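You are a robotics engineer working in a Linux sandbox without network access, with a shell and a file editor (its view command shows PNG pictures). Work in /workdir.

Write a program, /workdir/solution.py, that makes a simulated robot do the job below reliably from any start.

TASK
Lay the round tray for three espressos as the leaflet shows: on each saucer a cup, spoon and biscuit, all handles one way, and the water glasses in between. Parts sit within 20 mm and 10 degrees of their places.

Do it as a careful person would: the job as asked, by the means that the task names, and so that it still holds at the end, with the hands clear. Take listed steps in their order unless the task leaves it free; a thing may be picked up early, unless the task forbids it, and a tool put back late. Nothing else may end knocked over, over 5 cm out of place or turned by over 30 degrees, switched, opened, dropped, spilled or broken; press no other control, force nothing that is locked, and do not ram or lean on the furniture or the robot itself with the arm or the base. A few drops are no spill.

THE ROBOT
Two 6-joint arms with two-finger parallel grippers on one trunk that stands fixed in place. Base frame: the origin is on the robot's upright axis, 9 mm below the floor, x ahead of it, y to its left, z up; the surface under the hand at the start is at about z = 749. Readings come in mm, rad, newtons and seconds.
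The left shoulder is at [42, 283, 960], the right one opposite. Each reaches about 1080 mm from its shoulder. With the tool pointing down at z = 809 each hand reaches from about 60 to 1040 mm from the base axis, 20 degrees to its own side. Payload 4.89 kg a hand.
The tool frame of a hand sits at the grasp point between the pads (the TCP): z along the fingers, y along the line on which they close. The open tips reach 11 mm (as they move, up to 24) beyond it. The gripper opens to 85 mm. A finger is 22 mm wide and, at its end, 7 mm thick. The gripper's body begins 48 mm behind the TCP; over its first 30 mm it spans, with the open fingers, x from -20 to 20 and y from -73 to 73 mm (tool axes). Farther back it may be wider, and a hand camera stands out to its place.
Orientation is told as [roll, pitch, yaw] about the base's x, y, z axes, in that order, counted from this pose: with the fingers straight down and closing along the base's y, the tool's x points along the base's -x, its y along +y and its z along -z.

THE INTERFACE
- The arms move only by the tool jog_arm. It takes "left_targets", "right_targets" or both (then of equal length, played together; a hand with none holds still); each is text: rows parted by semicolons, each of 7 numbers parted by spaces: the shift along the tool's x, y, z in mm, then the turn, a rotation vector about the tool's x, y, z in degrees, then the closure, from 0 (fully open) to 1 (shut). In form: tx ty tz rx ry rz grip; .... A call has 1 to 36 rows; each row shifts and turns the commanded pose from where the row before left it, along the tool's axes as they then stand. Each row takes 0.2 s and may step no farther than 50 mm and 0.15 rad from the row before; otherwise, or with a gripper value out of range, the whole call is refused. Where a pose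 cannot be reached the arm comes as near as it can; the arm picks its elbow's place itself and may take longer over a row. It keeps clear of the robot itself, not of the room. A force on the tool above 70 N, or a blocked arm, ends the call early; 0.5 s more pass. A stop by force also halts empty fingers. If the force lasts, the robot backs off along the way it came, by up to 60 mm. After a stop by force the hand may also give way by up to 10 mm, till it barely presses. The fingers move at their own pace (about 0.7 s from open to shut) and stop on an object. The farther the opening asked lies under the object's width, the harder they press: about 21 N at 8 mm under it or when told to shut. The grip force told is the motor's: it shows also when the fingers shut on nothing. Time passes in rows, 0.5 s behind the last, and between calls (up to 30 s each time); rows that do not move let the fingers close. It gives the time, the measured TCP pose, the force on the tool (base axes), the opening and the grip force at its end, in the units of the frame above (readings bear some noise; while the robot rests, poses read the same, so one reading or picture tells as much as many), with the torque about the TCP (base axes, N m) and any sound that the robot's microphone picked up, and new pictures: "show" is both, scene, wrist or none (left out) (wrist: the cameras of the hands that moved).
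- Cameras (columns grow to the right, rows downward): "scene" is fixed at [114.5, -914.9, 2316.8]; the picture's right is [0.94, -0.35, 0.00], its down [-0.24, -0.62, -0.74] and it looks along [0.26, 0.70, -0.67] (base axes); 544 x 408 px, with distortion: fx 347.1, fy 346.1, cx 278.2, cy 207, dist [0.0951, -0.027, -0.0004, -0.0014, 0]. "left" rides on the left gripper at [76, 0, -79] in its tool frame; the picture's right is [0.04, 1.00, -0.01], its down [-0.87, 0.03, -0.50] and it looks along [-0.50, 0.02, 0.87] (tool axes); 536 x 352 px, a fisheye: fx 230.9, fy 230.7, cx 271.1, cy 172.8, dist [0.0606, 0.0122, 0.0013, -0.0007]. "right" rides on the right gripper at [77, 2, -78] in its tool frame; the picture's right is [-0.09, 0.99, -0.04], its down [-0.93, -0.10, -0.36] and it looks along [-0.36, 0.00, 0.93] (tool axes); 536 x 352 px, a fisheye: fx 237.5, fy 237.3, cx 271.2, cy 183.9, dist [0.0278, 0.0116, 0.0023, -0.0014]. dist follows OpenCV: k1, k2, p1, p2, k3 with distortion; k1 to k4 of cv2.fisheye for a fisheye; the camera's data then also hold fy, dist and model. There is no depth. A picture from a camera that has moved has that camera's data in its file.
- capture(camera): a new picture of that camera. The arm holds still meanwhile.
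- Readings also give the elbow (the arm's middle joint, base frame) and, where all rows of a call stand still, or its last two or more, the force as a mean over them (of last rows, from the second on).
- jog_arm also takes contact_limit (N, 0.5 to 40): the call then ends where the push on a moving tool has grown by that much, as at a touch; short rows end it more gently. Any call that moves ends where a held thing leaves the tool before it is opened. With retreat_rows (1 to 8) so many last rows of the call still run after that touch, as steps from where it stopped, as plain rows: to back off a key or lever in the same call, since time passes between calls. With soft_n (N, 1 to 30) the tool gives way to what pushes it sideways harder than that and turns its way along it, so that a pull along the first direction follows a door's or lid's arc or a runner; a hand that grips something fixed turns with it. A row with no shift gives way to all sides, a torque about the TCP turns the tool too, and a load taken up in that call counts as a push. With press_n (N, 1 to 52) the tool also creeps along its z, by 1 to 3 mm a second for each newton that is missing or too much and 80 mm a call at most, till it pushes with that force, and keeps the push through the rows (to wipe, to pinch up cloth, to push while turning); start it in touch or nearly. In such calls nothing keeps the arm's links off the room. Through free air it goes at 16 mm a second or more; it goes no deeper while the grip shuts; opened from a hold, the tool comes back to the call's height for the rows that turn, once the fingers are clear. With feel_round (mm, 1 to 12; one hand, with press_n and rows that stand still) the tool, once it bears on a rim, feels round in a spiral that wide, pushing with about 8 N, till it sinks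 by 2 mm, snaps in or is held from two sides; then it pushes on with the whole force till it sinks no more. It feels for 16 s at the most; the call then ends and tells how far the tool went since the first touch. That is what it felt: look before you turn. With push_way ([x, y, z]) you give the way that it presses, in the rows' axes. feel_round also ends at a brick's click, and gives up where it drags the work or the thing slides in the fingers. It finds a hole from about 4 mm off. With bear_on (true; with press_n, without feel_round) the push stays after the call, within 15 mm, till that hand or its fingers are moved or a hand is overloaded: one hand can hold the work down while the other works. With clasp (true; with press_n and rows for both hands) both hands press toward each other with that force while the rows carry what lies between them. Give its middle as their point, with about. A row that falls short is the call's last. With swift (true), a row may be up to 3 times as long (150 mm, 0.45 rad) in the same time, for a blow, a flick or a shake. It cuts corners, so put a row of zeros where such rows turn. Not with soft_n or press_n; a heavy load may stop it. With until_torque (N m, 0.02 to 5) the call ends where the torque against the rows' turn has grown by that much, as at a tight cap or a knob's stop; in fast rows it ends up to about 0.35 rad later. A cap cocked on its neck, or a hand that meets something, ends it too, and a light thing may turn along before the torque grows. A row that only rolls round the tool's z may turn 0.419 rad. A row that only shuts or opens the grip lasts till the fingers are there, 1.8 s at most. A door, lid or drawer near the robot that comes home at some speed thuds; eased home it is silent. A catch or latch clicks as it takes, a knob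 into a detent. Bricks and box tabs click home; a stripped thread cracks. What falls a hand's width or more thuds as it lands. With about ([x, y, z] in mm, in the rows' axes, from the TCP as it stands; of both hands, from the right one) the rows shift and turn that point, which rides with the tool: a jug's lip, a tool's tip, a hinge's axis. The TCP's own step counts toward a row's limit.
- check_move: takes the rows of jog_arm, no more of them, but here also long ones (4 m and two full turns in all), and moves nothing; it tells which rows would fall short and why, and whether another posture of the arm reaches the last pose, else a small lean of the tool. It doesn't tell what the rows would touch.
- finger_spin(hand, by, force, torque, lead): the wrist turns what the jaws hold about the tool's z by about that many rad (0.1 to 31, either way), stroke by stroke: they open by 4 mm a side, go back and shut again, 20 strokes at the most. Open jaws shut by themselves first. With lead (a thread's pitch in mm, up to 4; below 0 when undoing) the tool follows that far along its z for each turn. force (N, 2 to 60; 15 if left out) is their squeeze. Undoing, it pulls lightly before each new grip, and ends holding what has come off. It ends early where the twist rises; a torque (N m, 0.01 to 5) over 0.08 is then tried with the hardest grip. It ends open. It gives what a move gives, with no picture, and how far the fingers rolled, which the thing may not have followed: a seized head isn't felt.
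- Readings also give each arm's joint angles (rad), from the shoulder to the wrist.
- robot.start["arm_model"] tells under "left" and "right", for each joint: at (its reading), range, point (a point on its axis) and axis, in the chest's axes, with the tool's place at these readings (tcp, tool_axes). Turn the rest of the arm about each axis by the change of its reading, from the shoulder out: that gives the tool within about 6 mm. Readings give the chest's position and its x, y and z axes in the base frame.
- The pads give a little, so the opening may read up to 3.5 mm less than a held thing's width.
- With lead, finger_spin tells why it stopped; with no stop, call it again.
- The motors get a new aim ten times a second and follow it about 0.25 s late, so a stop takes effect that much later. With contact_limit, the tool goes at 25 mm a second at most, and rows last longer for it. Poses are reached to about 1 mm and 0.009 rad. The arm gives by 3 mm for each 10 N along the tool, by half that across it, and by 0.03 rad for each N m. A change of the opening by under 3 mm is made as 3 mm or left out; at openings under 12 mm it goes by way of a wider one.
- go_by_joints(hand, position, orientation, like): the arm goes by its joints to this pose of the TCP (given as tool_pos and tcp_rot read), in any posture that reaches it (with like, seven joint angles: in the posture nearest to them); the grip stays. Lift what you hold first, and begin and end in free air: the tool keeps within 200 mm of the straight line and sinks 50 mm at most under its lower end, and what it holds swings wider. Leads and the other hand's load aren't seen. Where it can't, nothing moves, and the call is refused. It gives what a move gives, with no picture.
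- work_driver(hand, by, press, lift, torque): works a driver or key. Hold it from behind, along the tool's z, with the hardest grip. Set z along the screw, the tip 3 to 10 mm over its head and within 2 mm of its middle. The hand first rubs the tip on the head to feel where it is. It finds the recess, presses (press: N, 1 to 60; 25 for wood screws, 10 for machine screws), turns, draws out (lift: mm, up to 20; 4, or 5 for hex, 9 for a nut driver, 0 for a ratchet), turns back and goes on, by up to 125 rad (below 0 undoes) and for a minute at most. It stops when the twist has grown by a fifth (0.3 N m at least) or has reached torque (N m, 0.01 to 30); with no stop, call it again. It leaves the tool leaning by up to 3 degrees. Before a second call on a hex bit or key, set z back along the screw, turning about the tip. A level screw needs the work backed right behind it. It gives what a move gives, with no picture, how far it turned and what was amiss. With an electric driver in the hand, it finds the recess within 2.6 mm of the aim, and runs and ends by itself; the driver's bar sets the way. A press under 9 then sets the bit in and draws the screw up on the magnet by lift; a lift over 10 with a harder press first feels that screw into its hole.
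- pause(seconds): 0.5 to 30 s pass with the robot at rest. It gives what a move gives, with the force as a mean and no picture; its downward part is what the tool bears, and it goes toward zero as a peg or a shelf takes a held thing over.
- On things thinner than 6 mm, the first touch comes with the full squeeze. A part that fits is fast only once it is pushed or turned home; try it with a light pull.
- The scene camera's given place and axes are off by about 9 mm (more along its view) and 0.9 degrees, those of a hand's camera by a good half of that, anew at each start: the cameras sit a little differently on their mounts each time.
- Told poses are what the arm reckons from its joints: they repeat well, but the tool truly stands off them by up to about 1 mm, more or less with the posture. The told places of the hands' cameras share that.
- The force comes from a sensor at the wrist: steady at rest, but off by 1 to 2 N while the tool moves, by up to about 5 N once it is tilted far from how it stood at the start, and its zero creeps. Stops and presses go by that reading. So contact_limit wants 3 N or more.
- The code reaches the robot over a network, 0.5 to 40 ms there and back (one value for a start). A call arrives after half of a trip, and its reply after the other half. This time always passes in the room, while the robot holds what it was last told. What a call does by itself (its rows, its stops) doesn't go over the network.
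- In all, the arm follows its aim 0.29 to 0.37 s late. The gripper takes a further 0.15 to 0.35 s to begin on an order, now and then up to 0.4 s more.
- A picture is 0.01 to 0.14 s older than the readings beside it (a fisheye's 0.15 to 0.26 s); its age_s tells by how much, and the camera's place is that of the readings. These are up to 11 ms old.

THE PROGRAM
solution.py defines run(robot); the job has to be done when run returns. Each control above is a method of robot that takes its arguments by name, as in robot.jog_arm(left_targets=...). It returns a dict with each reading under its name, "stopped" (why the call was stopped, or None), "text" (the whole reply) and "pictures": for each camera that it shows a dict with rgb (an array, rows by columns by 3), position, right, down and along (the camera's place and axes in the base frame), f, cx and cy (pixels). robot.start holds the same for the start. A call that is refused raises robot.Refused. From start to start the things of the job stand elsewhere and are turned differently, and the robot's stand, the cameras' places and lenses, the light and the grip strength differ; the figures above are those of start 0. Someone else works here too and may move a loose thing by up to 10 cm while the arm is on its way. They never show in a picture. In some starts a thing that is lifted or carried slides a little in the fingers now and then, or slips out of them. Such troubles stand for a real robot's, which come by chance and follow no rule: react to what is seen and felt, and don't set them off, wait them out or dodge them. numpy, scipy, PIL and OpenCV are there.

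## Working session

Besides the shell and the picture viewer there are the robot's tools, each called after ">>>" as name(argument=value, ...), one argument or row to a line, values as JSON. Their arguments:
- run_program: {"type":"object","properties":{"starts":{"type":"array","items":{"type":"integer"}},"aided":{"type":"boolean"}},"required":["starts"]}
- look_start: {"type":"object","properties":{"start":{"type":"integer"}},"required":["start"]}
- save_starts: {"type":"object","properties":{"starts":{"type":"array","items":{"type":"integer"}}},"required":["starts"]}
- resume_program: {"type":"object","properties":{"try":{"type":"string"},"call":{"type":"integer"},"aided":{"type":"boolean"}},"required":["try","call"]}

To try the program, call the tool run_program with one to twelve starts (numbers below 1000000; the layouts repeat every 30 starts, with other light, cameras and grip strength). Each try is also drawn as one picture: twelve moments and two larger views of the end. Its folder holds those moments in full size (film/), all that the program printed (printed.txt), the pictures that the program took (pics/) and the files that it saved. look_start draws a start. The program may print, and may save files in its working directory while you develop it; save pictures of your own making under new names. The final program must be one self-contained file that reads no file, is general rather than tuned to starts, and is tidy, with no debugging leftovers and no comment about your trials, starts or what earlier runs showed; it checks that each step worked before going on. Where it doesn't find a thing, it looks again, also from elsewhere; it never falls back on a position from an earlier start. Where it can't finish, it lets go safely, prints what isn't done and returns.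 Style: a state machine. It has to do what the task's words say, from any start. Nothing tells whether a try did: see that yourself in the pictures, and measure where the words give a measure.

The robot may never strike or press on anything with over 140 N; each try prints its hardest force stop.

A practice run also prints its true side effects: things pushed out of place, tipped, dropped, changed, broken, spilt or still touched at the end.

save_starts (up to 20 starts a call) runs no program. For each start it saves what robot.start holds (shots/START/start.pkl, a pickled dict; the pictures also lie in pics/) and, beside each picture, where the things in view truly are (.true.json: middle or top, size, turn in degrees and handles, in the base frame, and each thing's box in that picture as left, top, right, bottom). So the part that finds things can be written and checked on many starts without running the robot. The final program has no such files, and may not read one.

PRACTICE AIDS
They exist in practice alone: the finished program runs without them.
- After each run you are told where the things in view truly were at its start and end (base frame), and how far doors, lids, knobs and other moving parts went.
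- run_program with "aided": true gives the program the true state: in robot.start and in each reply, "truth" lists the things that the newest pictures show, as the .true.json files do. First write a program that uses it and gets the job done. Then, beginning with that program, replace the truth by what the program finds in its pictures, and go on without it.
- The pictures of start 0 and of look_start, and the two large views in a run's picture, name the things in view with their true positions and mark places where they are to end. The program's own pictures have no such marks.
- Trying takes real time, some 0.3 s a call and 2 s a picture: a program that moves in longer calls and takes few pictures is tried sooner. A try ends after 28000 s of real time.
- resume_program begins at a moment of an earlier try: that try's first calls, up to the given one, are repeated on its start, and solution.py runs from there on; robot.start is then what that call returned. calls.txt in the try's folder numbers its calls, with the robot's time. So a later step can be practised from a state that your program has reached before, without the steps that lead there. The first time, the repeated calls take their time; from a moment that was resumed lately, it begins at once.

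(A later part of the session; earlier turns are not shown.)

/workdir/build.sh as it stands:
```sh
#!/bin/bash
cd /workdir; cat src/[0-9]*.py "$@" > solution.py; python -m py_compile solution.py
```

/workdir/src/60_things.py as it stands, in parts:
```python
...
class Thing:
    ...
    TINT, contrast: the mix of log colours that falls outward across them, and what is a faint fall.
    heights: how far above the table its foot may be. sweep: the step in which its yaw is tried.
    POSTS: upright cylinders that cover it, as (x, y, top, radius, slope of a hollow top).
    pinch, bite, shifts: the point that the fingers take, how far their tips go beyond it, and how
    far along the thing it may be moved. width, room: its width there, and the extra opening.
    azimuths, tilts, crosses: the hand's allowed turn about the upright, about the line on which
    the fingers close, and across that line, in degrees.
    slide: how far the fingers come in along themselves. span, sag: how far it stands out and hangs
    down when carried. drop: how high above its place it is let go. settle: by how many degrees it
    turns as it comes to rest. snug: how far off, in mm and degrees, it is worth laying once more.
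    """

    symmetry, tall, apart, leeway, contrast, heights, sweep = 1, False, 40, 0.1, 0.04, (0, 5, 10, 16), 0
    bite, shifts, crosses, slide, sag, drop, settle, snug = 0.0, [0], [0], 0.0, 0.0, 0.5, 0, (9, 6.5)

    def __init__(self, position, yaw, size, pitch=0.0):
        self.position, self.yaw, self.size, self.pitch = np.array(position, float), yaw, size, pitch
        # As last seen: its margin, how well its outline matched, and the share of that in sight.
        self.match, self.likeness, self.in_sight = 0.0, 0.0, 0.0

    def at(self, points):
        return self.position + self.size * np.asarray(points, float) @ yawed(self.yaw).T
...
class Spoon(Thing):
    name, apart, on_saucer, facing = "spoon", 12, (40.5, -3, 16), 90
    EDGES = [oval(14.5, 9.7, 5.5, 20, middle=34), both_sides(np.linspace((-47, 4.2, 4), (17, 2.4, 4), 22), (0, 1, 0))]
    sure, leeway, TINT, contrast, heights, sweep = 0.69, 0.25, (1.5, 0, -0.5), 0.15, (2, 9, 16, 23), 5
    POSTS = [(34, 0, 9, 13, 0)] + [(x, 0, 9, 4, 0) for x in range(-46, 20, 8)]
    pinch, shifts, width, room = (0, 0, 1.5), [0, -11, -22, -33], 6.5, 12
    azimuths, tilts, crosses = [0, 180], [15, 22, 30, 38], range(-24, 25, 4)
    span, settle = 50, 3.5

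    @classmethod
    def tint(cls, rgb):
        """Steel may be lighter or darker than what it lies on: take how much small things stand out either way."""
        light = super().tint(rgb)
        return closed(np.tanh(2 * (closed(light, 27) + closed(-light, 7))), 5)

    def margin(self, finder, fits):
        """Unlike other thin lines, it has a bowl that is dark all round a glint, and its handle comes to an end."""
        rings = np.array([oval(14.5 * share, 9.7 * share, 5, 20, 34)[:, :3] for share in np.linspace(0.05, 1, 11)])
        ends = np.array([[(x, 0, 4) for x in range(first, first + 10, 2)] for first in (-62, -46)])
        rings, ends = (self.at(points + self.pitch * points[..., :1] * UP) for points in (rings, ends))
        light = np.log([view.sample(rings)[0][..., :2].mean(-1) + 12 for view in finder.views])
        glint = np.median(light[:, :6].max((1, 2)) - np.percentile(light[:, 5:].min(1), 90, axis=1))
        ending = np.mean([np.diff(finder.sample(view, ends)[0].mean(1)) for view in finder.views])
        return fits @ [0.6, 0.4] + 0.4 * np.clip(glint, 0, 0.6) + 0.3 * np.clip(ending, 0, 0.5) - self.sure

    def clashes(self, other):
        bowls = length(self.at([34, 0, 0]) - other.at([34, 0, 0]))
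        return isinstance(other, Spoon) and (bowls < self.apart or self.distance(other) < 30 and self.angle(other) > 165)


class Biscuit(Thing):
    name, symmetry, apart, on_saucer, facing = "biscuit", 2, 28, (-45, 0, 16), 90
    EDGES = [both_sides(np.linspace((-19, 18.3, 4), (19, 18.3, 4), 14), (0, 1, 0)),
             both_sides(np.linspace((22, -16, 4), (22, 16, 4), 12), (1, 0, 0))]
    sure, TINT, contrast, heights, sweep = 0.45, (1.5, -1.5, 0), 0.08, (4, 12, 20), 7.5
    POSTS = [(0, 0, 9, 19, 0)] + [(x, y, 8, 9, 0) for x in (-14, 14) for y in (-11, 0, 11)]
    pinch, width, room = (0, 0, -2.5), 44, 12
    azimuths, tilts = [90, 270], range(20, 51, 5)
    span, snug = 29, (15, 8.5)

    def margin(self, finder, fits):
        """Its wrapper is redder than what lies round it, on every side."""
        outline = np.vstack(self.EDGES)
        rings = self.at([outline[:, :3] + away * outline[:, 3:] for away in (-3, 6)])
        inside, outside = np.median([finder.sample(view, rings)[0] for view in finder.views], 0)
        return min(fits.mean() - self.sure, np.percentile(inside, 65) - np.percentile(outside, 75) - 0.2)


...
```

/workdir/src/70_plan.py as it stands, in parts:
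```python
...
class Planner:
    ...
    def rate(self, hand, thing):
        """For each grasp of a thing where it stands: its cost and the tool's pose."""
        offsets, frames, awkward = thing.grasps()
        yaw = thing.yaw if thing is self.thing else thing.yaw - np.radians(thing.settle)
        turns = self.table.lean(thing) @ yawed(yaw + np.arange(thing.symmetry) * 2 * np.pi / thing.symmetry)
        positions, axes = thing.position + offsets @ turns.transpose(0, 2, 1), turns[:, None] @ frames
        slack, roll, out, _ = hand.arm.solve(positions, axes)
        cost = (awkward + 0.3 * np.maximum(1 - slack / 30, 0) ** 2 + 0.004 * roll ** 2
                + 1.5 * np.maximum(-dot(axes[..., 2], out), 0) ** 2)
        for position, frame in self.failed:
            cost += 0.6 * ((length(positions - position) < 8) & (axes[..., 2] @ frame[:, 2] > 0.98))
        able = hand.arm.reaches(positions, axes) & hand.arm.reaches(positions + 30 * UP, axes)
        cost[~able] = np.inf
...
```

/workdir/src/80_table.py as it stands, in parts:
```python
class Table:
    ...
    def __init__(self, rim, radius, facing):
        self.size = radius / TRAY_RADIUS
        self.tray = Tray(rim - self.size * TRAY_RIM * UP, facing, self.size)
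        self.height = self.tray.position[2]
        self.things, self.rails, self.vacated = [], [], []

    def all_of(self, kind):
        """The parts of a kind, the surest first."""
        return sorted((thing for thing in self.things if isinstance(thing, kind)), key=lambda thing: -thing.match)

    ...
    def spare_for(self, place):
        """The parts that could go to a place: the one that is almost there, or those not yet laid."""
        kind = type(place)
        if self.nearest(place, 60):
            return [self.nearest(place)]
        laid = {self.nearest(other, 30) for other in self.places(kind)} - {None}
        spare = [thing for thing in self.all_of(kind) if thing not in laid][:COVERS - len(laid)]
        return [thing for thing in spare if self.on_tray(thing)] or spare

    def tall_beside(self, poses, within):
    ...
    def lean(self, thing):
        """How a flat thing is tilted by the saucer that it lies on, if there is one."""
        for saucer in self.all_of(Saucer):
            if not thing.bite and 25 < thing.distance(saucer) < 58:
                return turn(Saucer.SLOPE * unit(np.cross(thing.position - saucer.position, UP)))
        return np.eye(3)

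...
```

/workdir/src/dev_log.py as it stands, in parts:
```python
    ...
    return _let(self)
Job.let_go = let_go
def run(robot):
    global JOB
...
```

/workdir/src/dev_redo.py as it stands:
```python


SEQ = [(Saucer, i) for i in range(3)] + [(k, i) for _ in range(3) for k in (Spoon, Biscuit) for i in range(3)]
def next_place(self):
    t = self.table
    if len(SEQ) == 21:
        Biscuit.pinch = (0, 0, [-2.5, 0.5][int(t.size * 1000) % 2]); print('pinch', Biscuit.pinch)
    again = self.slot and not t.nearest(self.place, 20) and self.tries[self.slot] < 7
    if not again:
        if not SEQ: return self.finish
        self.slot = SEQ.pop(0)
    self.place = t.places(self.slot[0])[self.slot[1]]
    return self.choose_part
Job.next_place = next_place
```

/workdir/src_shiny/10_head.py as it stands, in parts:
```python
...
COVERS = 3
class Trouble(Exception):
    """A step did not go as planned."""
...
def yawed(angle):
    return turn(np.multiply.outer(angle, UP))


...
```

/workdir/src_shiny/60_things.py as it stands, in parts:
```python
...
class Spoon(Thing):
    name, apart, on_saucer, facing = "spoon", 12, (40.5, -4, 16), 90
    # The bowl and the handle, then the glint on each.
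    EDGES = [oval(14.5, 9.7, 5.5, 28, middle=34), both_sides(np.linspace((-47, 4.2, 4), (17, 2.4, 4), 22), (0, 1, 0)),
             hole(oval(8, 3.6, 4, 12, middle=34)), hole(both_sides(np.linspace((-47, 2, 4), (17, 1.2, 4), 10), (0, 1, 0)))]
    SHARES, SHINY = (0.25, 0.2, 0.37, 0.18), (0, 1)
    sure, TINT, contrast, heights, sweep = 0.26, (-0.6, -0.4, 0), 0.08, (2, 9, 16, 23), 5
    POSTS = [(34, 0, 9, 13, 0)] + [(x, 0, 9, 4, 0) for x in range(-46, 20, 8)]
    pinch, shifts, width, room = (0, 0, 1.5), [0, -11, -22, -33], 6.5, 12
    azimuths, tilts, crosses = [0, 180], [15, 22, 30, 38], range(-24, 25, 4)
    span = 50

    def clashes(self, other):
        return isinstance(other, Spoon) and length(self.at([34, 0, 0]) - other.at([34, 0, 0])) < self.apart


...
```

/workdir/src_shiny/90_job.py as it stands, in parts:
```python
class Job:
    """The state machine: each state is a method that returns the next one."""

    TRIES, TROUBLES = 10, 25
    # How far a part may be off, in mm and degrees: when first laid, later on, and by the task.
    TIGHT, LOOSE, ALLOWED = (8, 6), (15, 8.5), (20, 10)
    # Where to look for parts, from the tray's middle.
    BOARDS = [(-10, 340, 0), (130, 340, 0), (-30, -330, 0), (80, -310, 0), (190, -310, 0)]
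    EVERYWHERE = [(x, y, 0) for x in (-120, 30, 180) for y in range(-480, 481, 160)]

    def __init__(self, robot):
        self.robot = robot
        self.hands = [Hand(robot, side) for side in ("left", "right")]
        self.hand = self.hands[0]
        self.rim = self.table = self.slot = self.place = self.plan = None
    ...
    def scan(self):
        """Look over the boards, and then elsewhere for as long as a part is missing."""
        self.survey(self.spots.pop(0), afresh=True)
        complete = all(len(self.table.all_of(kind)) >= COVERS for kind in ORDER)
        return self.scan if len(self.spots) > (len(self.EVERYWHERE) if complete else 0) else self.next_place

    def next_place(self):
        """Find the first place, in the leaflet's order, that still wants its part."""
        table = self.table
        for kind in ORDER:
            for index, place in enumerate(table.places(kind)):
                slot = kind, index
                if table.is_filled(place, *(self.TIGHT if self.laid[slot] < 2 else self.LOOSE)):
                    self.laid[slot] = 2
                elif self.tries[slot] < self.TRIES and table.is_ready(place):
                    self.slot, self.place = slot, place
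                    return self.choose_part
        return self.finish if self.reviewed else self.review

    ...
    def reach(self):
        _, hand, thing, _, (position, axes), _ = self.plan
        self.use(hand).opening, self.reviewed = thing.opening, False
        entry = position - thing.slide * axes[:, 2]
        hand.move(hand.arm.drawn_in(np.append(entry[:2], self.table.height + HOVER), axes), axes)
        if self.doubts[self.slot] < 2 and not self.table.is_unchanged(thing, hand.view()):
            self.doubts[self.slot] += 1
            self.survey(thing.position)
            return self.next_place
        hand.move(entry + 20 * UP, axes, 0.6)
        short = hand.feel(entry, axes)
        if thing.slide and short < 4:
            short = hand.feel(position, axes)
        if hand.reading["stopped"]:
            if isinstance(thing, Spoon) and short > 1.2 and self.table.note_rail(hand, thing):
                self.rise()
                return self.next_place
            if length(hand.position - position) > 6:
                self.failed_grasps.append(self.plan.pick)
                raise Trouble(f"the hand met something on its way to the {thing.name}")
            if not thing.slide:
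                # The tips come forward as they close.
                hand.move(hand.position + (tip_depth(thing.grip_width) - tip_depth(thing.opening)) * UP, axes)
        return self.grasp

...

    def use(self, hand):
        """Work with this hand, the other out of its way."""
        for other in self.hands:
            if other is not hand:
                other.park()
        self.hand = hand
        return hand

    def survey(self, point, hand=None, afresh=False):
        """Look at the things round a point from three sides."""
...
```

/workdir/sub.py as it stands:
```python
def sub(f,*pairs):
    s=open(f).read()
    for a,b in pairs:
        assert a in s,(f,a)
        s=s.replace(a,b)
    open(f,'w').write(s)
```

```bash
cd /workdir && cat > lg.sh <<'EOF'
#!/bin/bash
for f in runs/$1_start${2:-*}/log.txt; do echo "== $f"; grep -v " have \| saucer [0-9]" $f | sed -E 's/ERR.*true//; s/; the commanded.*//; s/stopped in row . //; s/ +/ /g; s/\[ /[/g; s/(\.[0-9])[0-9]+/\1/g' | awk '/inhand/{$1=$2=$3=""; h=$0; next} / cost /{print $0 " |" h; h=""; next} {print}' | sed -E 's/ +/ /g'; done
EOF
chmod +x lg.sh; ./lg.sh 020 | grep -v "gone\|new " | cut -c1-125
```

```text
== runs/020_start202/log.txt
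35 touch pick 11.9
137 pinch (0, 0, 0.5)
340 spoon 0 left cost 0.5 w -0.4 [-1.9 0.7 0.3] -1.6 | [-0.9 0.7 2.3] -2.6 tilt 11 tool [9.6 -15.4]
389 spoon 1 right cost 0.6 w -0.4 [-2.4 0.1 0.3] -2.6 | [-1.4 -0. 0.3] -3.6 tilt 12 tool [11.5 14.1]
409 touch pick 4.3
423 changed 70 spoon
467 spoon 2 right cost 2.3 w 1.7 [-1.2 1.2 0.3] -4.6 | [-0.2 1.1 1.3] -4.6 tilt 9 tool [10.8 27.7]
509 biscuit 0 right cost 1.3 w 0.1 [0.7 1.1 -1.7] -0.6 | [0.7 1.1 -0.7] 0.4 tilt 10 tool [14.2 -0. ]
554 biscuit 1 right cost 1.4 w 0.1 [2.8 0.9 -2.7] -1.6 | [0.7 0.1 1.3] 0.4 tilt 11 tool [8.7 0.1]
596 biscuit 2 right cost 1.7 w 0.1 [2.4 1. -2.7] 0.4 | [0.3 0.1 1.3] -0.6 tilt 11 tool [18.7 -0.1]
644 spoon 0 left cost 0.7 w -0.4 [-1.5 0.9 0.3] -3.6 | [-1.5 0.9 1.3] -3.6 tilt 12 tool [9.3 -15.8]
700 spoon 1 left cost 1.5 w 0.1 [-2.6 0.8 0.3] -2.6 | [-1.5 1.7 1.3] -3.6 tilt 13 tool [9.5 -15.2]
748 spoon 2 right cost 1.6 w -0.4 [-1.3 0.7 0.3] -3.6 | [-1.3 0.7 1.3] -3.6 tilt 12 tool [9.3 -15.4]
782 grasp: the fingers did not get the biscuit
834 biscuit 1 left cost 2.8 w -0.4 [0.3 1.1 -1.7] 0.4 | [0.2 0.1 -1.7] 0.4 tilt 13 tool [8.9 -0.1]
864 grasp: the fingers did not get the biscuit
902 changed 147 spoon
950 spoon 0 left cost 2.3 w 0.9 [-1.3 1. 0.3] -2.6 | [-0.3 0.9 1.3] -3.6 tilt 8 tool [5.7 -15.2]
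988 spoon 1 left cost 0.9 w -0.4 [-2.4 0.1 0.3] -2.6 | [-1.4 0. 0.3] -3.6 tilt 11 tool [9.6 -15.4]
1029 spoon 2 left cost 1.5 w -0.4 [-3.1 -0. -0.7] 1.4 | [-0.1 -0.3 2.3] -2.6 tilt 13 tool [9.7 -15.9]
1047 SEEN WRONG 172 spoon 0.0 [1.8 -2.2 -4.4] 2.4
1062 grasp: the fingers did not get the biscuit
1125 biscuit 1 left cost 2.6 w 0.1 [0.5 -0.9 -1.7] 0.4 | [0.5 -0.9 -1.7] 0.4 tilt 16 tool [8.6 -0.1]
1146 STOP (left hand): the held thing left the tool
1146 grasp: the fingers did not get the biscuit
1167 Not done: the spoon is missing or out of place at 2 of its 3 places.
1167 Not done: the biscuit is missing or out of place at 2 of its 3 places.
1167 Not done: the cup is missing or out of place at 3 of its 3 places.
1167 Not done: the glass is missing or out of place at 3 of its 3 places.
1167 END cpu 185 heading 4.6
== runs/020_start203/log.txt
35 touch pick 11.2
107 SEEN WRONG 19 biscuit 0.0 [-3.2 -2.1 -6.8] -89.4
159 pinch (0, 0, -2.5)
320 SEEN WRONG 55 spoon 0.2 [0.7 -1.6 -9.9] 1.4
356 spoon 0 left cost 0.8 w -0.3 [-2.7 1.1 0.6] -3.0 | [-1.7 0.9 0.6] -4.0 tilt 11 tool [9.2 -15.4]
394 touch put 1.6
405 spoon 1 right cost 0.7 w -0.3 [-0.2 -1.1 0.6] -4.0 | [-0.2 -1.1 0.6] -4.0 tilt 10 tool [11.3 13.7]
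424 touch pick 3.9
461 spoon 2 right cost 2.2 w 0.8 [-0.2 0.2 0.6] -4.0 | [-1.2 0.4 3.6] -5.0 tilt 10 tool [20.3 -16.5]
504 biscuit 0 right cost 1.9 w -0.2 [1.8 1.1 -1.4] -1.0 | [1.6 0.1 3.6] -0.0 tilt 11 tool [8.9 -0.2]
548 SEEN WRONG 91 spoon 0.1 [-1.7 -2.5 -4.5] 1.6
548 biscuit 1 right cost 1.9 w -0.2 [3.3 0.4 -1.4] 1.0 | [2.1 -0.4 4.6] -0.0 tilt 11 tool [9.1 0.1]
592 SEEN WRONG 98 spoon 0.1 [0.7 -0.9 -5.8] 2.4
592 biscuit 2 right cost 1.9 w -0.2 [2.8 0.4 -1.4] -1.0 | [0.7 -0.2 3.6] -0.0 tilt 11 tool [9. 0.2]
638 spoon 0 left cost 1.1 w -0.3 [-0.9 1.1 1.6] -4.0 | [-0.9 1.1 1.6] -4.0 tilt 13 tool [9.8 -15.5]
676 spoon 1 left cost 1.6 w -0.3 [-1.3 0.3 0.6] -4.0 | [-1.1 1.3 2.6] -4.0 tilt 9 tool [9.5 -15.5]
714 spoon 2 left cost 1.4 w -0.3 [-1. 0.3 0.6] -4.0 | [-1. 0.3 1.6] -4.0 tilt 13 tool [9.7 -15.5]
756 SEEN WRONG 126 spoon 0.1 [3.2 0.9 -13.4] 2.1
756 biscuit 0 left cost 3.6 w -0.5 [1.5 0. -1.4] -0.0 | [1.5 0. -0.4] -0.0 tilt 14 tool [8.9 -0.2]
802 biscuit 1 right cost 3.9 w -0.2 [3. -0.7 -1.4] 1.0 | [2.1 -0.5 -0.4] 1.0 tilt 14 tool [9. 0.]
841 biscuit 2 right cost 3.7 w -0.2 [2.2 -0.5 -1.4] -0.0 | [2.2 -0.5 -0.4] -0.0 tilt 14 tool [9.4 0.2]
887 spoon 0 left cost 1.2 w -0.3 [-1.6 0.7 1.6] -4.0 | [-1.6 0.7 1.6] -4.0 tilt 11 tool [9.3 -15.4]
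925 spoon 1 left cost 1.5 w -0.3 [-1.6 0.2 0.6] -4.0 | [-1.6 0.2 2.6] -4.0 tilt 10 tool [9.4 -15.8]
963 spoon 2 left cost 1.6 w -0.3 [-1.9 -0.2 0.6] -3.0 | [-1.9 -0.2 1.6] -4.0 tilt 11 tool [9.5 -15.7]
986 STOP (left hand): the held thing left the tool
986 grasp: the fingers did not get the biscuit
1029 grasp: the fingers did not get the biscuit
1053 SEEN WRONG 178 spoon 0.1 [-2.4 -1.4 4.4] 0.5
1067 STOP (right hand): the held thing left the tool
1067 grasp: the fingers did not get the biscuit
1089 Not done: the spoon is missing or out of place at 3 of its 3 places.
1089 Not done: the cup is missing or out of place at 3 of its 3 places.
1089 Not done: the glass is missing or out of place at 3 of its 3 places.
1089 END cpu 182 heading 11.0
== runs/020_start206/log.txt
34 touch pick 11.9
118 SEEN WRONG 22 spoon 0.0 [-9. -0.7 -12.3] 10.6
132 pinch (0, 0, 0.5)
342 spoon 0 left cost 1.5 w -0.1 [-0.7 0.3 0.5] -3.6 | [-0.7 0.3 0.5] -3.6 tilt 12 tool [10.7 -29.4]
392 spoon 1 right cost 1.5 w -0.1 [-1.2 0.1 0.5] -2.6 | [-1.2 0.1 1.5] -2.6 tilt 14 tool [17.1 -15.9]
431 spoon 2 right cost 5.5 w -0.6 [-2.3 -0.2 0.5] -2.6 | [-1.2 0.7 1.5] -2.6 tilt 11 tool [10.8 27.8]
474 biscuit 0 right cost 1.5 w -0.1 [2.2 0.5 -2.5] 3.4 | [1.1 -0.4 2.5] 0.4 tilt 11 tool [14. -0.]
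517 biscuit 1 right cost 1.2 w -0.1 [2.1 0.6 -1.5] 0.4 | [1.1 0.7 -0.5] 0.4 tilt 11 tool [8.7 0.3]
559 biscuit 2 right cost 1.7 w -0.1 [1.8 0.4 -1.5] 0.4 | [0.8 0.5 -0.5] -0.6 tilt 11 tool [18.6 -0.1]
605 spoon 0 left cost 1.4 w -0.6 [-1.2 1.1 0.5] -3.6 | [-1.2 1.1 0.5] -3.6 tilt 12 tool [9.5 -15.5]
643 spoon 1 left cost 1.2 w -0.6 [-0.5 0.6 0.5] -4.6 | [-0.5 0.6 0.5] -4.6 tilt 10 tool [9.7 -15.8]
689 spoon 2 right cost 1.1 w -0.6 [0.1 0.2 0.5] -4.6 | [0.2 1.2 0.5] -4.6 tilt 10 tool [9.7 -15.5]
721 grasp: the fingers did not get the biscuit
771 biscuit 1 left cost 2.7 w -0.1 [1.6 0.6 -1.5] 0.4 | [0.6 0.6 -0.5] -0.6 tilt 15 tool [8.9 0. ]
819 biscuit 2 right cost 2.7 w -0.1 [2. 0.4 -1.5] -0.6 | [2. 0.4 -1.5] -0.6 tilt 15 tool [8.8 0.1]
866 spoon 0 left cost 1.6 w -0.6 [-3.4 -0.5 0.5] -2.6 | [-1.2 1.3 1.5] -4.6 tilt 12 tool [9.5 -15.3]
914 spoon 1 right cost 1.2 w -0.6 [-4.7 -2.3 -0.5] -0.6 | [-1.5 -0.6 0.5] -3.6 tilt 11 tool [11.2 14. ]
951 spoon 2 right cost 1.0 w -0.1 [-0.9 1. 0.5] -4.6 | [-0.9 1. 0.5] -4.6 tilt 11 tool [9.6 -15.4]
980 grasp: the fingers did not get the biscuit
1039 biscuit 1 left cost 2.9 w -0.1 [2. 0.7 -1.5] 0.4 | [2. 0.7 -1.5] 0.4 tilt 15 tool [9.3 -0.1]
1087 biscuit 2 right cost 2.7 w -0.1 [2. -0.4 -1.5] 0.4 | [2. -0.4 -1.5] 0.4 tilt 15 tool [8.9 0.2]
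1095 Not done: the spoon is missing or out of place at 1 of its 3 places.
1095 Not done: the biscuit is missing or out of place at 1 of its 3 places.
1095 Not done: the cup is missing or out of place at 3 of its 3 places.
1095 Not done: the glass is missing or out of place at 3 of its 3 places.
1095 END cpu 161 heading 5.6
== runs/020_start207/log.txt
39 touch pick 11.1
133 pinch (0, 0, -2.5)
339 spoon 0 right cost 0.7 w -0.3 [-2.8 -1. 1.3] -0.2 | [0.2 -0.6 1.3] -2.2 tilt 9 tool [11.3 13.9]
381 spoon 1 right cost 0.7 w -0.3 [-0.5 -0.3 1.3] -2.2 | [-0.6 0.7 2.3] -3.2 tilt 11 tool [11.5 14. ]
419 spoon 2 right cost 0.6 w -0.3 [0.2 -1.4 1.3] -3.2 | [0.2 -1.4 1.3] -3.2 tilt 11 tool [9.7 -15.8]
461 biscuit 0 right cost 1.8 w -0.2 [4.7 -0.7 -1.7] -3.2 | [0.6 -0.3 5.3] -0.2 tilt 11 tool [9.3 -0.3]
504 biscuit 1 right cost 1.7 w -0.2 [3. -1. -1.7] -3.2 | [0.9 -0.3 4.3] -0.2 tilt 11 tool [9.1 0. ]
544 biscuit 2 right cost 1.7 w -0.2 [3.6 0.2 -1.7] -3.2 | [1.6 -0.1 4.3] -0.2 tilt 11 tool [8.7 -0.1]
587 spoon 0 right cost 1.1 w -0.3 [-1.2 -1. 1.3] -3.2 | [-1.2 -1. 2.3] -4.2 tilt 12 tool [11.2 13.9]
635 spoon 1 left cost 1.3 w -0.3 [-1.8 0.8 1.3] -4.2 | [-0.8 0.9 1.3] -4.2 tilt 12 tool [9.3 -15.4]
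680 spoon 2 right cost 1.1 w -0.3 [-0.3 -0.1 1.3] -4.2 | [-0.3 -0.1 2.3] -4.2 tilt 10 tool [9.6 -15.5]
721 biscuit 0 right cost 3.8 w -0.6 [0.8 -1.2 -0.7] -0.2 | [0.8 -1.2 -0.7] -1.2 tilt 13 tool [9.3 -0.1]
769 biscuit 1 left cost 3.8 w -0.2 [0.4 0.3 -0.7] -0.2 | [0.4 0.3 -0.7] -0.2 tilt 15 tool [9.1 0.1]
809 biscuit 2 left cost 3.7 w -0.2 [2. 0.1 -0.7] -0.2 | [1. -0.1 -0.7] -1.2 tilt 13 tool [9. 0.2]
857 spoon 0 right cost 0.9 w -0.3 [-0.4 -0.7 1.3] -4.2 | [-0.4 -0.7 2.3] -4.2 tilt 13 tool [11.3 14.1]
903 spoon 1 left cost 1.0 w -0.3 [-2.1 0.4 1.3] -4.2 | [-2.1 0.4 1.3] -4.2 tilt 11 tool [9.4 -15.5]
949 spoon 2 right cost 1.0 w -0.3 [-0.1 0.3 1.3] -4.2 | [-0.1 0.3 1.3] -4.2 tilt 11 tool [9.6 -15.6]
990 biscuit 0 right cost 3.6 w -0.2 [2. -1. -1.7] -0.2 | [2. -1. 0.3] -0.2 tilt 15 tool [9.1 0.2]
1037 biscuit 1 left cost 3.6 w -0.2 [1. -0.6 -0.7] -0.2 | [1. -0.6 -0.7] -0.2 tilt 15 tool [9.1 -0. ]
1080 biscuit 2 left cost 3.6 w -0.2 [1.5 -0.1 -0.7] -1.2 | [1.5 -0.1 -0.7] -1.2 tilt 15 tool [9. 0.2]
1088 Not done: the cup is missing or out of place at 3 of its 3 places.
1088 Not done: the glass is missing or out of place at 3 of its 3 places.
1088 END cpu 156 heading -8.8
```

```bash
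cd /workdir
python - <<'EOF'
from sub import sub
sub('src/60_things.py',
(''' drop: how high above its place it is let go. settle: by how many degrees it
    turns as it comes to rest. snug: how far off, in mm and degrees, it is worth laying once more.
''',''' drop: how high above its place it is let go. snug: how far off, in mm and
    degrees, it is laid once more.
'''),
("drop, settle, snug = 0.0, [0], [0], 0.0, 0.0, 0.5, 0, (9, 6.5)","drop, snug = 0.0, [0], [0], 0.0, 0.0, 0.5, (9, 6.5)"),
("    span, settle = 50, 3.5\n","    span = 50\n"),
("(40.5, -3, 16), 90","(40.5, -3, 16.5), 89.5"),
("(0, 0, -2.5), 44","(0, 0, -0.5), 44"),
("(-45, 0, 16), 90","(-45.5, 0, 16), 90"))
sub('src/70_plan.py',
('''        yaw = thing.yaw if thing is self.thing else thing.yaw - np.radians(thing.settle)
        turns = self.table.lean(thing) @ yawed(yaw +''','''        turns = self.table.lean(thing) @ yawed(thing.yaw +'''))
sub('src/80_table.py',
("self.things, self.rails, self.vacated = [], [], []","self.things, self.rails, self.vacated, self.missed = [], [], [], []"),
('''        spare = [thing for thing in self.all_of(kind) if thing not in laid][:COVERS - len(laid)]
''','''        spare = [thing for thing in self.all_of(kind)
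                 if thing not in laid and sum(map(thing.clashes, self.missed)) < 3][:COVERS - len(laid)]
'''))
sub('src/90_job.py',
('''    # How far a part may be off, in mm and degrees: when first laid, later on, and by the task.
    TIGHT, LOOSE, ALLOWED = (8, 6), (15, 8.5), (20, 10)
''','''    # How far a part may be off, in mm and degrees: to be left alone once it is laid, and by the task.
    LOOSE, ALLOWED = (15, 8.5), (20, 10)
'''),
("*(self.TIGHT if","*(kind.snug if"),
('''        self.survey(self.spots.pop(0), afresh=True)
        return self.next_place
''','''        self.survey(self.spots.pop(0), afresh=True)
        if not self.spots:
            self.table.missed.clear()
        return self.next_place
'''),
('''                self.failed_grasps.append(self.plan.pick)
                raise Trouble(f"the hand met something on its way to the {thing.name}")''','''                raise self.miss(f"the hand met something on its way to the {thing.name}")'''),
('''            self.failed_grasps.append(self.plan.pick)
            raise Trouble(f"the fingers did not get the {thing.name}")''','''            raise self.miss(f"the fingers did not get the {thing.name}")'''),
('''    def use(self, hand):''','''    def miss(self, why):
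        """Note a failed grasp, so that other grasps and other parts are preferred."""
        self.failed_grasps.append(self.plan.pick)
        self.table.missed.append(self.plan.thing)
        return Trouble(why)

    def use(self, hand):'''))
sub('src/dev_log.py',("Job.let_go = let_go\n",""))
EOF
./build.sh src/dev_log.py
```

```text
(no output)
```

>>> run_program(
  starts=[209,210,211,212,213,214,215,216],
)

```text
start 209: the program ran to its end; ended at 894 s after 471 calls; force stops 0; side effects: none; picture: runs/021_start209/film.png
truly, at the start (base frame, mm): round bar tray middle [785.0, -89.0, 746.0], turned -105.0 degrees; small saucer middle [726.0, 321.0, 752.0], turned 8.0 degrees; demitasse cup middle [966.0, -353.0, 770.0], turned 49.0 degrees; demitasse spoon middle [706.0, -341.0, 756.0], turned 86.0 degrees; wrapped ginger biscuit middle [677.0, -463.0, 756.0], turned -106.0 degrees; small water glass middle [857.0, -333.0, 780.0], turned 124.0 degrees; small saucer middle [827.0, 211.0, 752.0], turned 103.0 degrees; demitasse cup middle [957.0, -454.0, 770.0], turned -67.0 degrees; demitasse spoon middle [744.0, -375.0, 753.0], turned 65.0 degrees; wrapped ginger biscuit middle [735.0, -477.0, 756.0], turned 79.0 degrees; small water glass middle [877.0, -404.0, 780.0], turned -75.0 degrees; small saucer middle [949.0, 306.0, 752.0], turned 24.0 degrees; demitasse cup middle [928.0, -545.0, 770.0], turned -129.0 degrees; demitasse spoon middle [797.0, -383.0, 754.0], turned 84.0 degrees; wrapped ginger biscuit middle [794.0, -490.0, 756.0], turned 77.0 degrees; small water glass middle [940.0, 177.0, 779.0], turned 144.0 degrees
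truly, at the end (base frame, mm): round bar tray middle [785.0, -89.0, 746.0], turned -105.0 degrees; small saucer middle [728.0, -159.0, 747.0], turned -44.0 degrees; demitasse cup middle [727.0, -171.0, 776.0], turned -102.0 degrees; demitasse spoon middle [790.0, -12.0, 760.0], turned 81.0 degrees; wrapped ginger biscuit middle [832.0, -97.0, 756.0], turned -100.0 degrees; small water glass middle [665.0, -70.0, 775.0], turned 147.0 degrees; small saucer middle [753.0, -3.0, 747.0], turned 102.0 degrees; demitasse cup middle [751.0, -15.0, 776.0], turned -101.0 degrees; demitasse spoon middle [907.0, -113.0, 758.0], turned 87.0 degrees; wrapped ginger biscuit middle [685.0, -152.0, 756.0], turned 81.0 degrees; small water glass middle [829.0, -201.0, 775.0], turned -38.0 degrees; small saucer middle [874.0, -103.0, 747.0], turned 9.0 degrees; demitasse cup middle [872.0, -113.0, 776.0], turned -100.0 degrees; demitasse spoon middle [766.0, -168.0, 760.0], turned 80.0 degrees; small water glass middle [860.0, 6.0, 775.0], turned 130.0 degrees

start 210: the program ran to its end; ended at 1116 s after 572 calls; force stops 0; side effects: none; picture: runs/021_start210/film.png
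truly, at the start (base frame, mm): round bar tray middle [791.0, 22.0, 761.0], turned -94.0 degrees; small saucer middle [636.0, 428.0, 767.0], turned 159.0 degrees; demitasse cup middle [1030.0, -150.0, 785.0], turned -144.0 degrees; demitasse spoon middle [768.0, -257.0, 772.0], turned 100.0 degrees; wrapped ginger biscuit middle [801.0, -381.0, 773.0], turned -166.0 degrees; small water glass middle [923.0, -177.0, 795.0], turned -110.0 degrees; small saucer middle [756.0, 291.0, 767.0], turned -96.0 degrees; demitasse cup middle [1025.0, -257.0, 785.0], turned -166.0 degrees; demitasse spoon middle [824.0, -242.0, 773.0], turned 103.0 degrees; wrapped ginger biscuit middle [864.0, -370.0, 773.0], turned 102.0 degrees; small water glass middle [937.0, -257.0, 795.0], turned 173.0 degrees; small saucer middle [860.0, 428.0, 767.0], turned 25.0 degrees; demitasse cup middle [1047.0, -358.0, 785.0], turned 145.0 degrees; demitasse spoon middle [872.0, -254.0, 770.0], turned 116.0 degrees; wrapped ginger biscuit middle [912.0, -361.0, 773.0], turned 100.0 degrees; small water glass middle [861.0, 297.0, 794.0], turned -8.0 degrees
truly, at the end (base frame, mm): round bar tray middle [792.0, 22.0, 761.0], turned -94.0 degrees; small saucer middle [881.0, 30.0, 762.0], turned 138.0 degrees; demitasse cup middle [756.0, -67.0, 791.0], turned -85.0 degrees; demitasse spoon middle [920.0, 31.0, 774.0], turned 97.0 degrees; wrapped ginger biscuit middle [713.0, -63.0, 771.0], turned -85.0 degrees; small water glass middle [860.0, -73.0, 790.0], turned -72.0 degrees; small saucer middle [738.0, 94.0, 762.0], turned -96.0 degrees; demitasse cup middle [883.0, 20.0, 791.0], turned -85.0 degrees; demitasse spoon middle [776.0, 96.0, 775.0], turned 96.0 degrees; wrapped ginger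 biscuit middle [696.0, 89.0, 771.0], turned 97.0 degrees; small water glass middle [673.0, 10.0, 790.0], turned -164.0 degrees; small saucer middle [755.0, -58.0, 762.0], turned 42.0 degrees; demitasse cup middle [739.0, 84.0, 791.0], turned -86.0 degrees; demitasse spoon middle [791.0, -56.0, 774.0], turned 93.0 degrees; wrapped ginger biscuit middle [838.0, 25.0, 772.0], turned 96.0 degrees; small water glass middle [839.0, 130.0, 790.0], turned -14.0 degrees
truly, parts that move: brown pizza box front wall turns from 90 (shut) to 0 (open) degrees: -0 at the start, -0 to -0 on the way, -0 at the end

start 211: the program ran to its end; ended at 957 s after 482 calls; force stops 0; side effects: none; picture: runs/021_start211/film.png
truly, at the start (base frame, mm): round bar tray middle [801.0, 34.0, 754.0], turned -170.0 degrees; small saucer middle [665.0, 408.0, 760.0], turned 92.0 degrees; demitasse cup middle [1028.0, -219.0, 779.0], turned -8.0 degrees; demitasse spoon middle [764.0, -254.0, 763.0], turned 85.0 degrees; wrapped ginger biscuit middle [735.0, -381.0, 764.0], turned 101.0 degrees; small water glass middle [915.0, -222.0, 789.0], turned -81.0 degrees; small saucer middle [782.0, 316.0, 760.0], turned -93.0 degrees; demitasse cup middle [1016.0, -324.0, 779.0], turned -60.0 degrees; demitasse spoon middle [806.0, -258.0, 763.0], turned 85.0 degrees; wrapped ginger biscuit middle [810.0, -367.0, 764.0], turned 85.0 degrees; small water glass middle [935.0, -304.0, 789.0], turned 7.0 degrees; small saucer middle [865.0, 445.0, 760.0], turned 120.0 degrees; demitasse cup middle [1006.0, -419.0, 779.0], turned -39.0 degrees; demitasse spoon middle [848.0, -262.0, 763.0], turned 85.0 degrees; wrapped ginger biscuit middle [870.0, -378.0, 764.0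], turned -88.0 degrees; small water glass middle [907.0, 333.0, 789.0], turned -19.0 degrees
truly, at the end (base frame, mm): round bar tray middle [801.0, 34.0, 754.0], turned -170.0 degrees; small saucer middle [897.0, 30.0, 755.0], turned 61.0 degrees; demitasse cup middle [753.0, -63.0, 786.0], turned -90.0 degrees; demitasse spoon middle [797.0, 121.0, 769.0], turned 88.0 degrees; wrapped ginger biscuit middle [705.0, -49.0, 765.0], turned 88.0 degrees; small water glass middle [671.0, 39.0, 785.0], turned -58.0 degrees; small saucer middle [754.0, 122.0, 755.0], turned -85.0 degrees; demitasse cup middle [755.0, 109.0, 786.0], turned -92.0 degrees; demitasse spoon middle [940.0, 26.0, 769.0], turned 89.0 degrees; wrapped ginger biscuit middle [852.0, 31.0, 765.0], turned 88.0 degrees; small water glass middle [863.0, -79.0, 785.0], turned 44.0 degrees; small saucer middle [751.0, -51.0, 755.0], turned 120.0 degrees; demitasse cup middle [897.0, 16.0, 786.0], turned -91.0 degrees; demitasse spoon middle [792.0, -56.0, 769.0], turned 87.0 degrees; wrapped ginger biscuit middle [708.0, 125.0, 765.0], turned -89.0 degrees; small water glass middle [867.0, 144.0, 785.0], turned -32.0 degrees

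start 212: the program ran to its end; ended at 910 s after 464 calls; force stops 0; side effects: none; picture: runs/021_start212/film.png
truly, at the start (base frame, mm): round bar tray middle [776.0, -1.0, 759.0], turned -83.0 degrees; small saucer middle [755.0, 383.0, 765.0], turned -32.0 degrees; demitasse cup middle [985.0, -203.0, 781.0], turned -68.0 degrees; demitasse spoon middle [736.0, -283.0, 768.0], turned 100.0 degrees; wrapped ginger biscuit middle [759.0, -409.0, 769.0], turned 99.0 degrees; small water glass middle [894.0, -189.0, 790.0], turned -172.0 degrees; small saucer middle [832.0, 257.0, 765.0], turned 79.0 degrees; demitasse cup middle [998.0, -283.0, 781.0], turned 47.0 degrees; demitasse spoon middle [781.0, -274.0, 768.0], turned 100.0 degrees; wrapped ginger biscuit middle [819.0, -398.0, 769.0], turned -79.0 degrees; small water glass middle [899.0, -283.0, 790.0], turned -53.0 degrees; small saucer middle [936.0, 381.0, 765.0], turned 175.0 degrees; demitasse cup middle [1035.0, -357.0, 781.0], turned -83.0 degrees; demitasse spoon middle [826.0, -266.0, 768.0], turned 100.0 degrees; wrapped ginger biscuit middle [880.0, -387.0, 769.0], turned 16.0 degrees; small water glass middle [931.0, 260.0, 791.0], turned 9.0 degrees
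truly, at the end (base frame, mm): round bar tray middle [777.0, -1.0, 759.0], turned -83.0 degrees; small saucer middle [736.0, 72.0, 760.0], turned -54.0 degrees; demitasse cup middle [862.0, -12.0, 787.0], turned -92.0 degrees; demitasse spoon middle [772.0, 69.0, 771.0], turned 88.0 degrees; wrapped ginger biscuit middle [821.0, -1.0, 769.0], turned -91.0 degrees; small water glass middle [664.0, 2.0, 786.0], turned -158.0 degrees; small saucer middle [862.0, -2.0, 760.0], turned 26.0 degrees; demitasse cup middle [733.0, -83.0, 787.0], turned -91.0 degrees; demitasse spoon middle [899.0, -7.0, 771.0], turned 89.0 degrees; wrapped ginger biscuit middle [695.0, 75.0, 769.0], turned 88.0 degrees; small water glass middle [831.0, -100.0, 786.0], turned -38.0 degrees; small saucer middle [733.0, -73.0, 760.0], turned -170.0 degrees; demitasse cup middle [736.0, 63.0, 787.0], turned -91.0 degrees; demitasse spoon middle [767.0, -77.0, 771.0], turned 90.0 degrees; wrapped ginger biscuit middle [691.0, -71.0, 769.0], turned 88.0 degrees; small water glass middle [835.0, 96.0, 786.0], turned -6.0 degrees

start 213: the program ran to its end; ended at 939 s after 506 calls; force stops 0; side effects: none; picture: runs/021_start213/film.png
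truly, at the start (base frame, mm): round bar tray middle [799.0, -97.0, 759.0], turned -106.0 degrees; small saucer middle [781.0, 298.0, 765.0], turned 51.0 degrees; demitasse cup middle [966.0, -395.0, 783.0], turned -35.0 degrees; demitasse spoon middle [725.0, -362.0, 769.0], turned 76.0 degrees; wrapped ginger biscuit middle [672.0, -470.0, 770.0], turned 71.0 degrees; small water glass middle [863.0, -377.0, 793.0], turned -10.0 degrees; small saucer middle [848.0, 161.0, 765.0], turned -80.0 degrees; demitasse cup middle [925.0, -469.0, 783.0], turned -2.0 degrees; demitasse spoon middle [758.0, -374.0, 769.0], turned 75.0 degrees; wrapped ginger biscuit middle [724.0, -488.0, 770.0], turned 71.0 degrees; small water glass middle [824.0, -459.0, 793.0], turned -6.0 degrees; small saucer middle [990.0, 261.0, 765.0], turned -159.0 degrees; demitasse cup middle [883.0, -547.0, 783.0], turned -114.0 degrees; demitasse spoon middle [789.0, -383.0, 769.0], turned 62.0 degrees; wrapped ginger biscuit middle [776.0, -506.0, 770.0], turned 71.0 degrees; small water glass middle [996.0, 99.0, 793.0], turned -177.0 degrees
truly, at the end (base frame, mm): round bar tray middle [799.0, -97.0, 759.0], turned -106.0 degrees; small saucer middle [736.0, -165.0, 760.0], turned -10.0 degrees; demitasse cup middle [734.0, -174.0, 789.0], turned -99.0 degrees; demitasse spoon middle [771.0, -175.0, 773.0], turned 76.0 degrees; wrapped ginger biscuit middle [732.0, 3.0, 770.0], turned 77.0 degrees; small water glass middle [881.0, -7.0, 788.0], turned 22.0 degrees; small saucer middle [890.0, -116.0, 760.0], turned -118.0 degrees; demitasse cup middle [888.0, -127.0, 789.0], turned -102.0 degrees; demitasse spoon middle [812.0, -17.0, 773.0], turned 78.0 degrees; wrapped ginger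 biscuit middle [846.0, -107.0, 770.0], turned 77.0 degrees; small water glass middle [836.0, -213.0, 788.0], turned 11.0 degrees; small saucer middle [774.0, -5.0, 760.0], turned -176.0 degrees; demitasse cup middle [771.0, -16.0, 789.0], turned -102.0 degrees; demitasse spoon middle [923.0, -128.0, 769.0], turned 80.0 degrees; wrapped ginger biscuit middle [695.0, -156.0, 769.0], turned 79.0 degrees; small water glass middle [679.0, -70.0, 788.0], turned 176.0 degrees

start 214: the program ran to its end; ended at 879 s after 474 calls; force stops 0; side effects: none; picture: runs/021_start214/film.png
truly, at the start (base frame, mm): round bar tray middle [784.0, -3.0, 758.0], turned -112.0 degrees; small saucer middle [712.0, 395.0, 764.0], turned -135.0 degrees; demitasse cup middle [982.0, -278.0, 782.0], turned 32.0 degrees; demitasse spoon middle [739.0, -312.0, 767.0], turned 104.0 degrees; wrapped ginger biscuit middle [736.0, -430.0, 767.0], turned 89.0 degrees; small water glass middle [892.0, -262.0, 792.0], turned 147.0 degrees; small saucer middle [824.0, 303.0, 764.0], turned -172.0 degrees; demitasse cup middle [984.0, -363.0, 782.0], turned -41.0 degrees; demitasse spoon middle [779.0, -312.0, 767.0], turned 89.0 degrees; wrapped ginger biscuit middle [790.0, -431.0, 767.0], turned 89.0 degrees; small water glass middle [877.0, -364.0, 792.0], turned -166.0 degrees; small saucer middle [917.0, 421.0, 764.0], turned -179.0 degrees; demitasse cup middle [974.0, -438.0, 782.0], turned -85.0 degrees; demitasse spoon middle [820.0, -314.0, 767.0], turned 101.0 degrees; wrapped ginger biscuit middle [844.0, -432.0, 767.0], turned 177.0 degrees; small water glass middle [931.0, 275.0, 792.0], turned -45.0 degrees
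truly, at the end (base frame, mm): round bar tray middle [784.0, -3.0, 758.0], turned -112.0 degrees; small saucer middle [743.0, 78.0, 759.0], turned -159.0 degrees; demitasse cup middle [737.0, -93.0, 788.0], turned -90.0 degrees; demitasse spoon middle [782.0, 75.0, 772.0], turned 88.0 degrees; wrapped ginger biscuit middle [700.0, 80.0, 769.0], turned 90.0 degrees; small water glass middle [663.0, 0.0, 787.0], turned 170.0 degrees; small saucer middle [876.0, -9.0, 759.0], turned -173.0 degrees; demitasse cup middle [743.0, 69.0, 788.0], turned -94.0 degrees; demitasse spoon middle [911.0, -16.0, 771.0], turned 93.0 degrees; wrapped ginger biscuit middle [833.0, -7.0, 769.0], turned 87.0 degrees; small water glass middle [840.0, -112.0, 787.0], turned -141.0 degrees; small saucer middle [736.0, -82.0, 759.0], turned -179.0 degrees; demitasse cup middle [876.0, -20.0, 788.0], turned -92.0 degrees; demitasse spoon middle [775.0, -84.0, 772.0], turned 88.0 degrees; wrapped ginger biscuit middle [693.0, -81.0, 769.0], turned 88.0 degrees; small water glass middle [849.0, 99.0, 787.0], turned -61.0 degrees

start 215: the program ran to its end; ended at 874 s after 460 calls; force stops 0; side effects: none; picture: runs/021_start215/film.png
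truly, at the start (base frame, mm): round bar tray middle [831.0, -154.0, 750.0], turned -87.0 degrees; small saucer middle [840.0, 250.0, 757.0], turned -23.0 degrees; demitasse cup middle [993.0, -451.0, 775.0], turned -53.0 degrees; demitasse spoon middle [705.0, -444.0, 759.0], turned 81.0 degrees; wrapped ginger biscuit middle [683.0, -546.0, 759.0], turned -116.0 degrees; small water glass middle [874.0, -421.0, 786.0], turned -137.0 degrees; small saucer middle [899.0, 110.0, 757.0], turned 39.0 degrees; demitasse cup middle [967.0, -524.0, 775.0], turned -71.0 degrees; demitasse spoon middle [739.0, -451.0, 759.0], turned 79.0 degrees; wrapped ginger biscuit middle [740.0, -571.0, 759.0], turned 76.0 degrees; small water glass middle [884.0, -509.0, 786.0], turned -76.0 degrees; small saucer middle [1033.0, 213.0, 757.0], turned 83.0 degrees; demitasse cup middle [945.0, -619.0, 775.0], turned -145.0 degrees; demitasse spoon middle [811.0, -463.0, 759.0], turned 75.0 degrees; wrapped ginger biscuit middle [809.0, -565.0, 759.0], turned -108.0 degrees; small water glass middle [1042.0, 69.0, 787.0], turned -138.0 degrees
truly, at the end (base frame, mm): round bar tray middle [832.0, -154.0, 750.0], turned -87.0 degrees; small saucer middle [931.0, -182.0, 752.0], turned -31.0 degrees; demitasse cup middle [801.0, -70.0, 783.0], turned -100.0 degrees; demitasse spoon middle [843.0, -72.0, 765.0], turned 77.0 degrees; wrapped ginger biscuit middle [884.0, -170.0, 762.0], turned -105.0 degrees; small water glass middle [923.0, -58.0, 782.0], turned -108.0 degrees; small saucer middle [803.0, -58.0, 752.0], turned 62.0 degrees; demitasse cup middle [759.0, -238.0, 783.0], turned -103.0 degrees; demitasse spoon middle [969.0, -196.0, 765.0], turned 76.0 degrees; wrapped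 ginger biscuit middle [718.0, -215.0, 762.0], turned 74.0 degrees; small water glass middle [868.0, -279.0, 782.0], turned -61.0 degrees; small saucer middle [762.0, -226.0, 752.0], turned 82.0 degrees; demitasse cup middle [929.0, -192.0, 783.0], turned -106.0 degrees; demitasse spoon middle [803.0, -240.0, 765.0], turned 76.0 degrees; wrapped ginger biscuit middle [757.0, -48.0, 762.0], turned -106.0 degrees; small water glass middle [702.0, -122.0, 782.0], turned -149.0 degrees

start 216: the program ran to its end; ended at 1436 s after 747 calls; force stops 0; side effects: none; picture: runs/021_start216/film.png
truly, at the start (base frame, mm): round bar tray middle [791.0, -171.0, 762.0], turned -88.0 degrees; small saucer middle [763.0, 229.0, 767.0], turned -41.0 degrees; demitasse cup middle [914.0, -408.0, 786.0], turned -2.0 degrees; demitasse spoon middle [684.0, -463.0, 770.0], turned 77.0 degrees; wrapped ginger biscuit middle [688.0, -575.0, 773.0], turned 90.0 degrees; small water glass middle [830.0, -430.0, 797.0], turned 19.0 degrees; small saucer middle [844.0, 85.0, 767.0], turned -67.0 degrees; demitasse cup middle [915.0, -487.0, 786.0], turned -160.0 degrees; demitasse spoon middle [728.0, -448.0, 772.0], turned 90.0 degrees; wrapped ginger biscuit middle [742.0, -575.0, 773.0], turned 90.0 degrees; small water glass middle [815.0, -506.0, 797.0], turned -79.0 degrees; small saucer middle [955.0, 198.0, 767.0], turned 45.0 degrees; demitasse cup middle [935.0, -571.0, 786.0], turned 137.0 degrees; demitasse spoon middle [761.0, -451.0, 772.0], turned 84.0 degrees; wrapped ginger biscuit middle [796.0, -575.0, 773.0], turned 90.0 degrees; small water glass middle [952.0, 89.0, 796.0], turned 131.0 degrees
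truly, at the end (base frame, mm): round bar tray middle [791.0, -171.0, 762.0], turned -88.0 degrees; small saucer middle [881.0, -195.0, 763.0], turned -86.0 degrees; demitasse cup middle [762.0, -91.0, 792.0], turned -105.0 degrees; demitasse spoon middle [802.0, -96.0, 776.0], turned 75.0 degrees; wrapped ginger biscuit middle [722.0, -70.0, 772.0], turned 75.0 degrees; small water glass middle [845.0, -428.0, 785.0], turned 14.0 degrees; small saucer middle [765.0, -81.0, 763.0], turned -43.0 degrees; demitasse cup middle [722.0, -247.0, 792.0], turned -105.0 degrees; demitasse spoon middle [917.0, -208.0, 775.0], turned 79.0 degrees; wrapped ginger biscuit middle [840.0, -185.0, 772.0], turned 76.0 degrees; small water glass middle [877.0, -83.0, 791.0], turned -11.0 degrees; small saucer middle [725.0, -237.0, 763.0], turned 52.0 degrees; demitasse cup middle [880.0, -205.0, 792.0], turned -103.0 degrees; demitasse spoon middle [760.0, -252.0, 775.0], turned 77.0 degrees; wrapped ginger biscuit middle [683.0, -226.0, 772.0], turned 75.0 degrees; small water glass middle [824.0, -289.0, 791.0], turned 101.0 degrees
```

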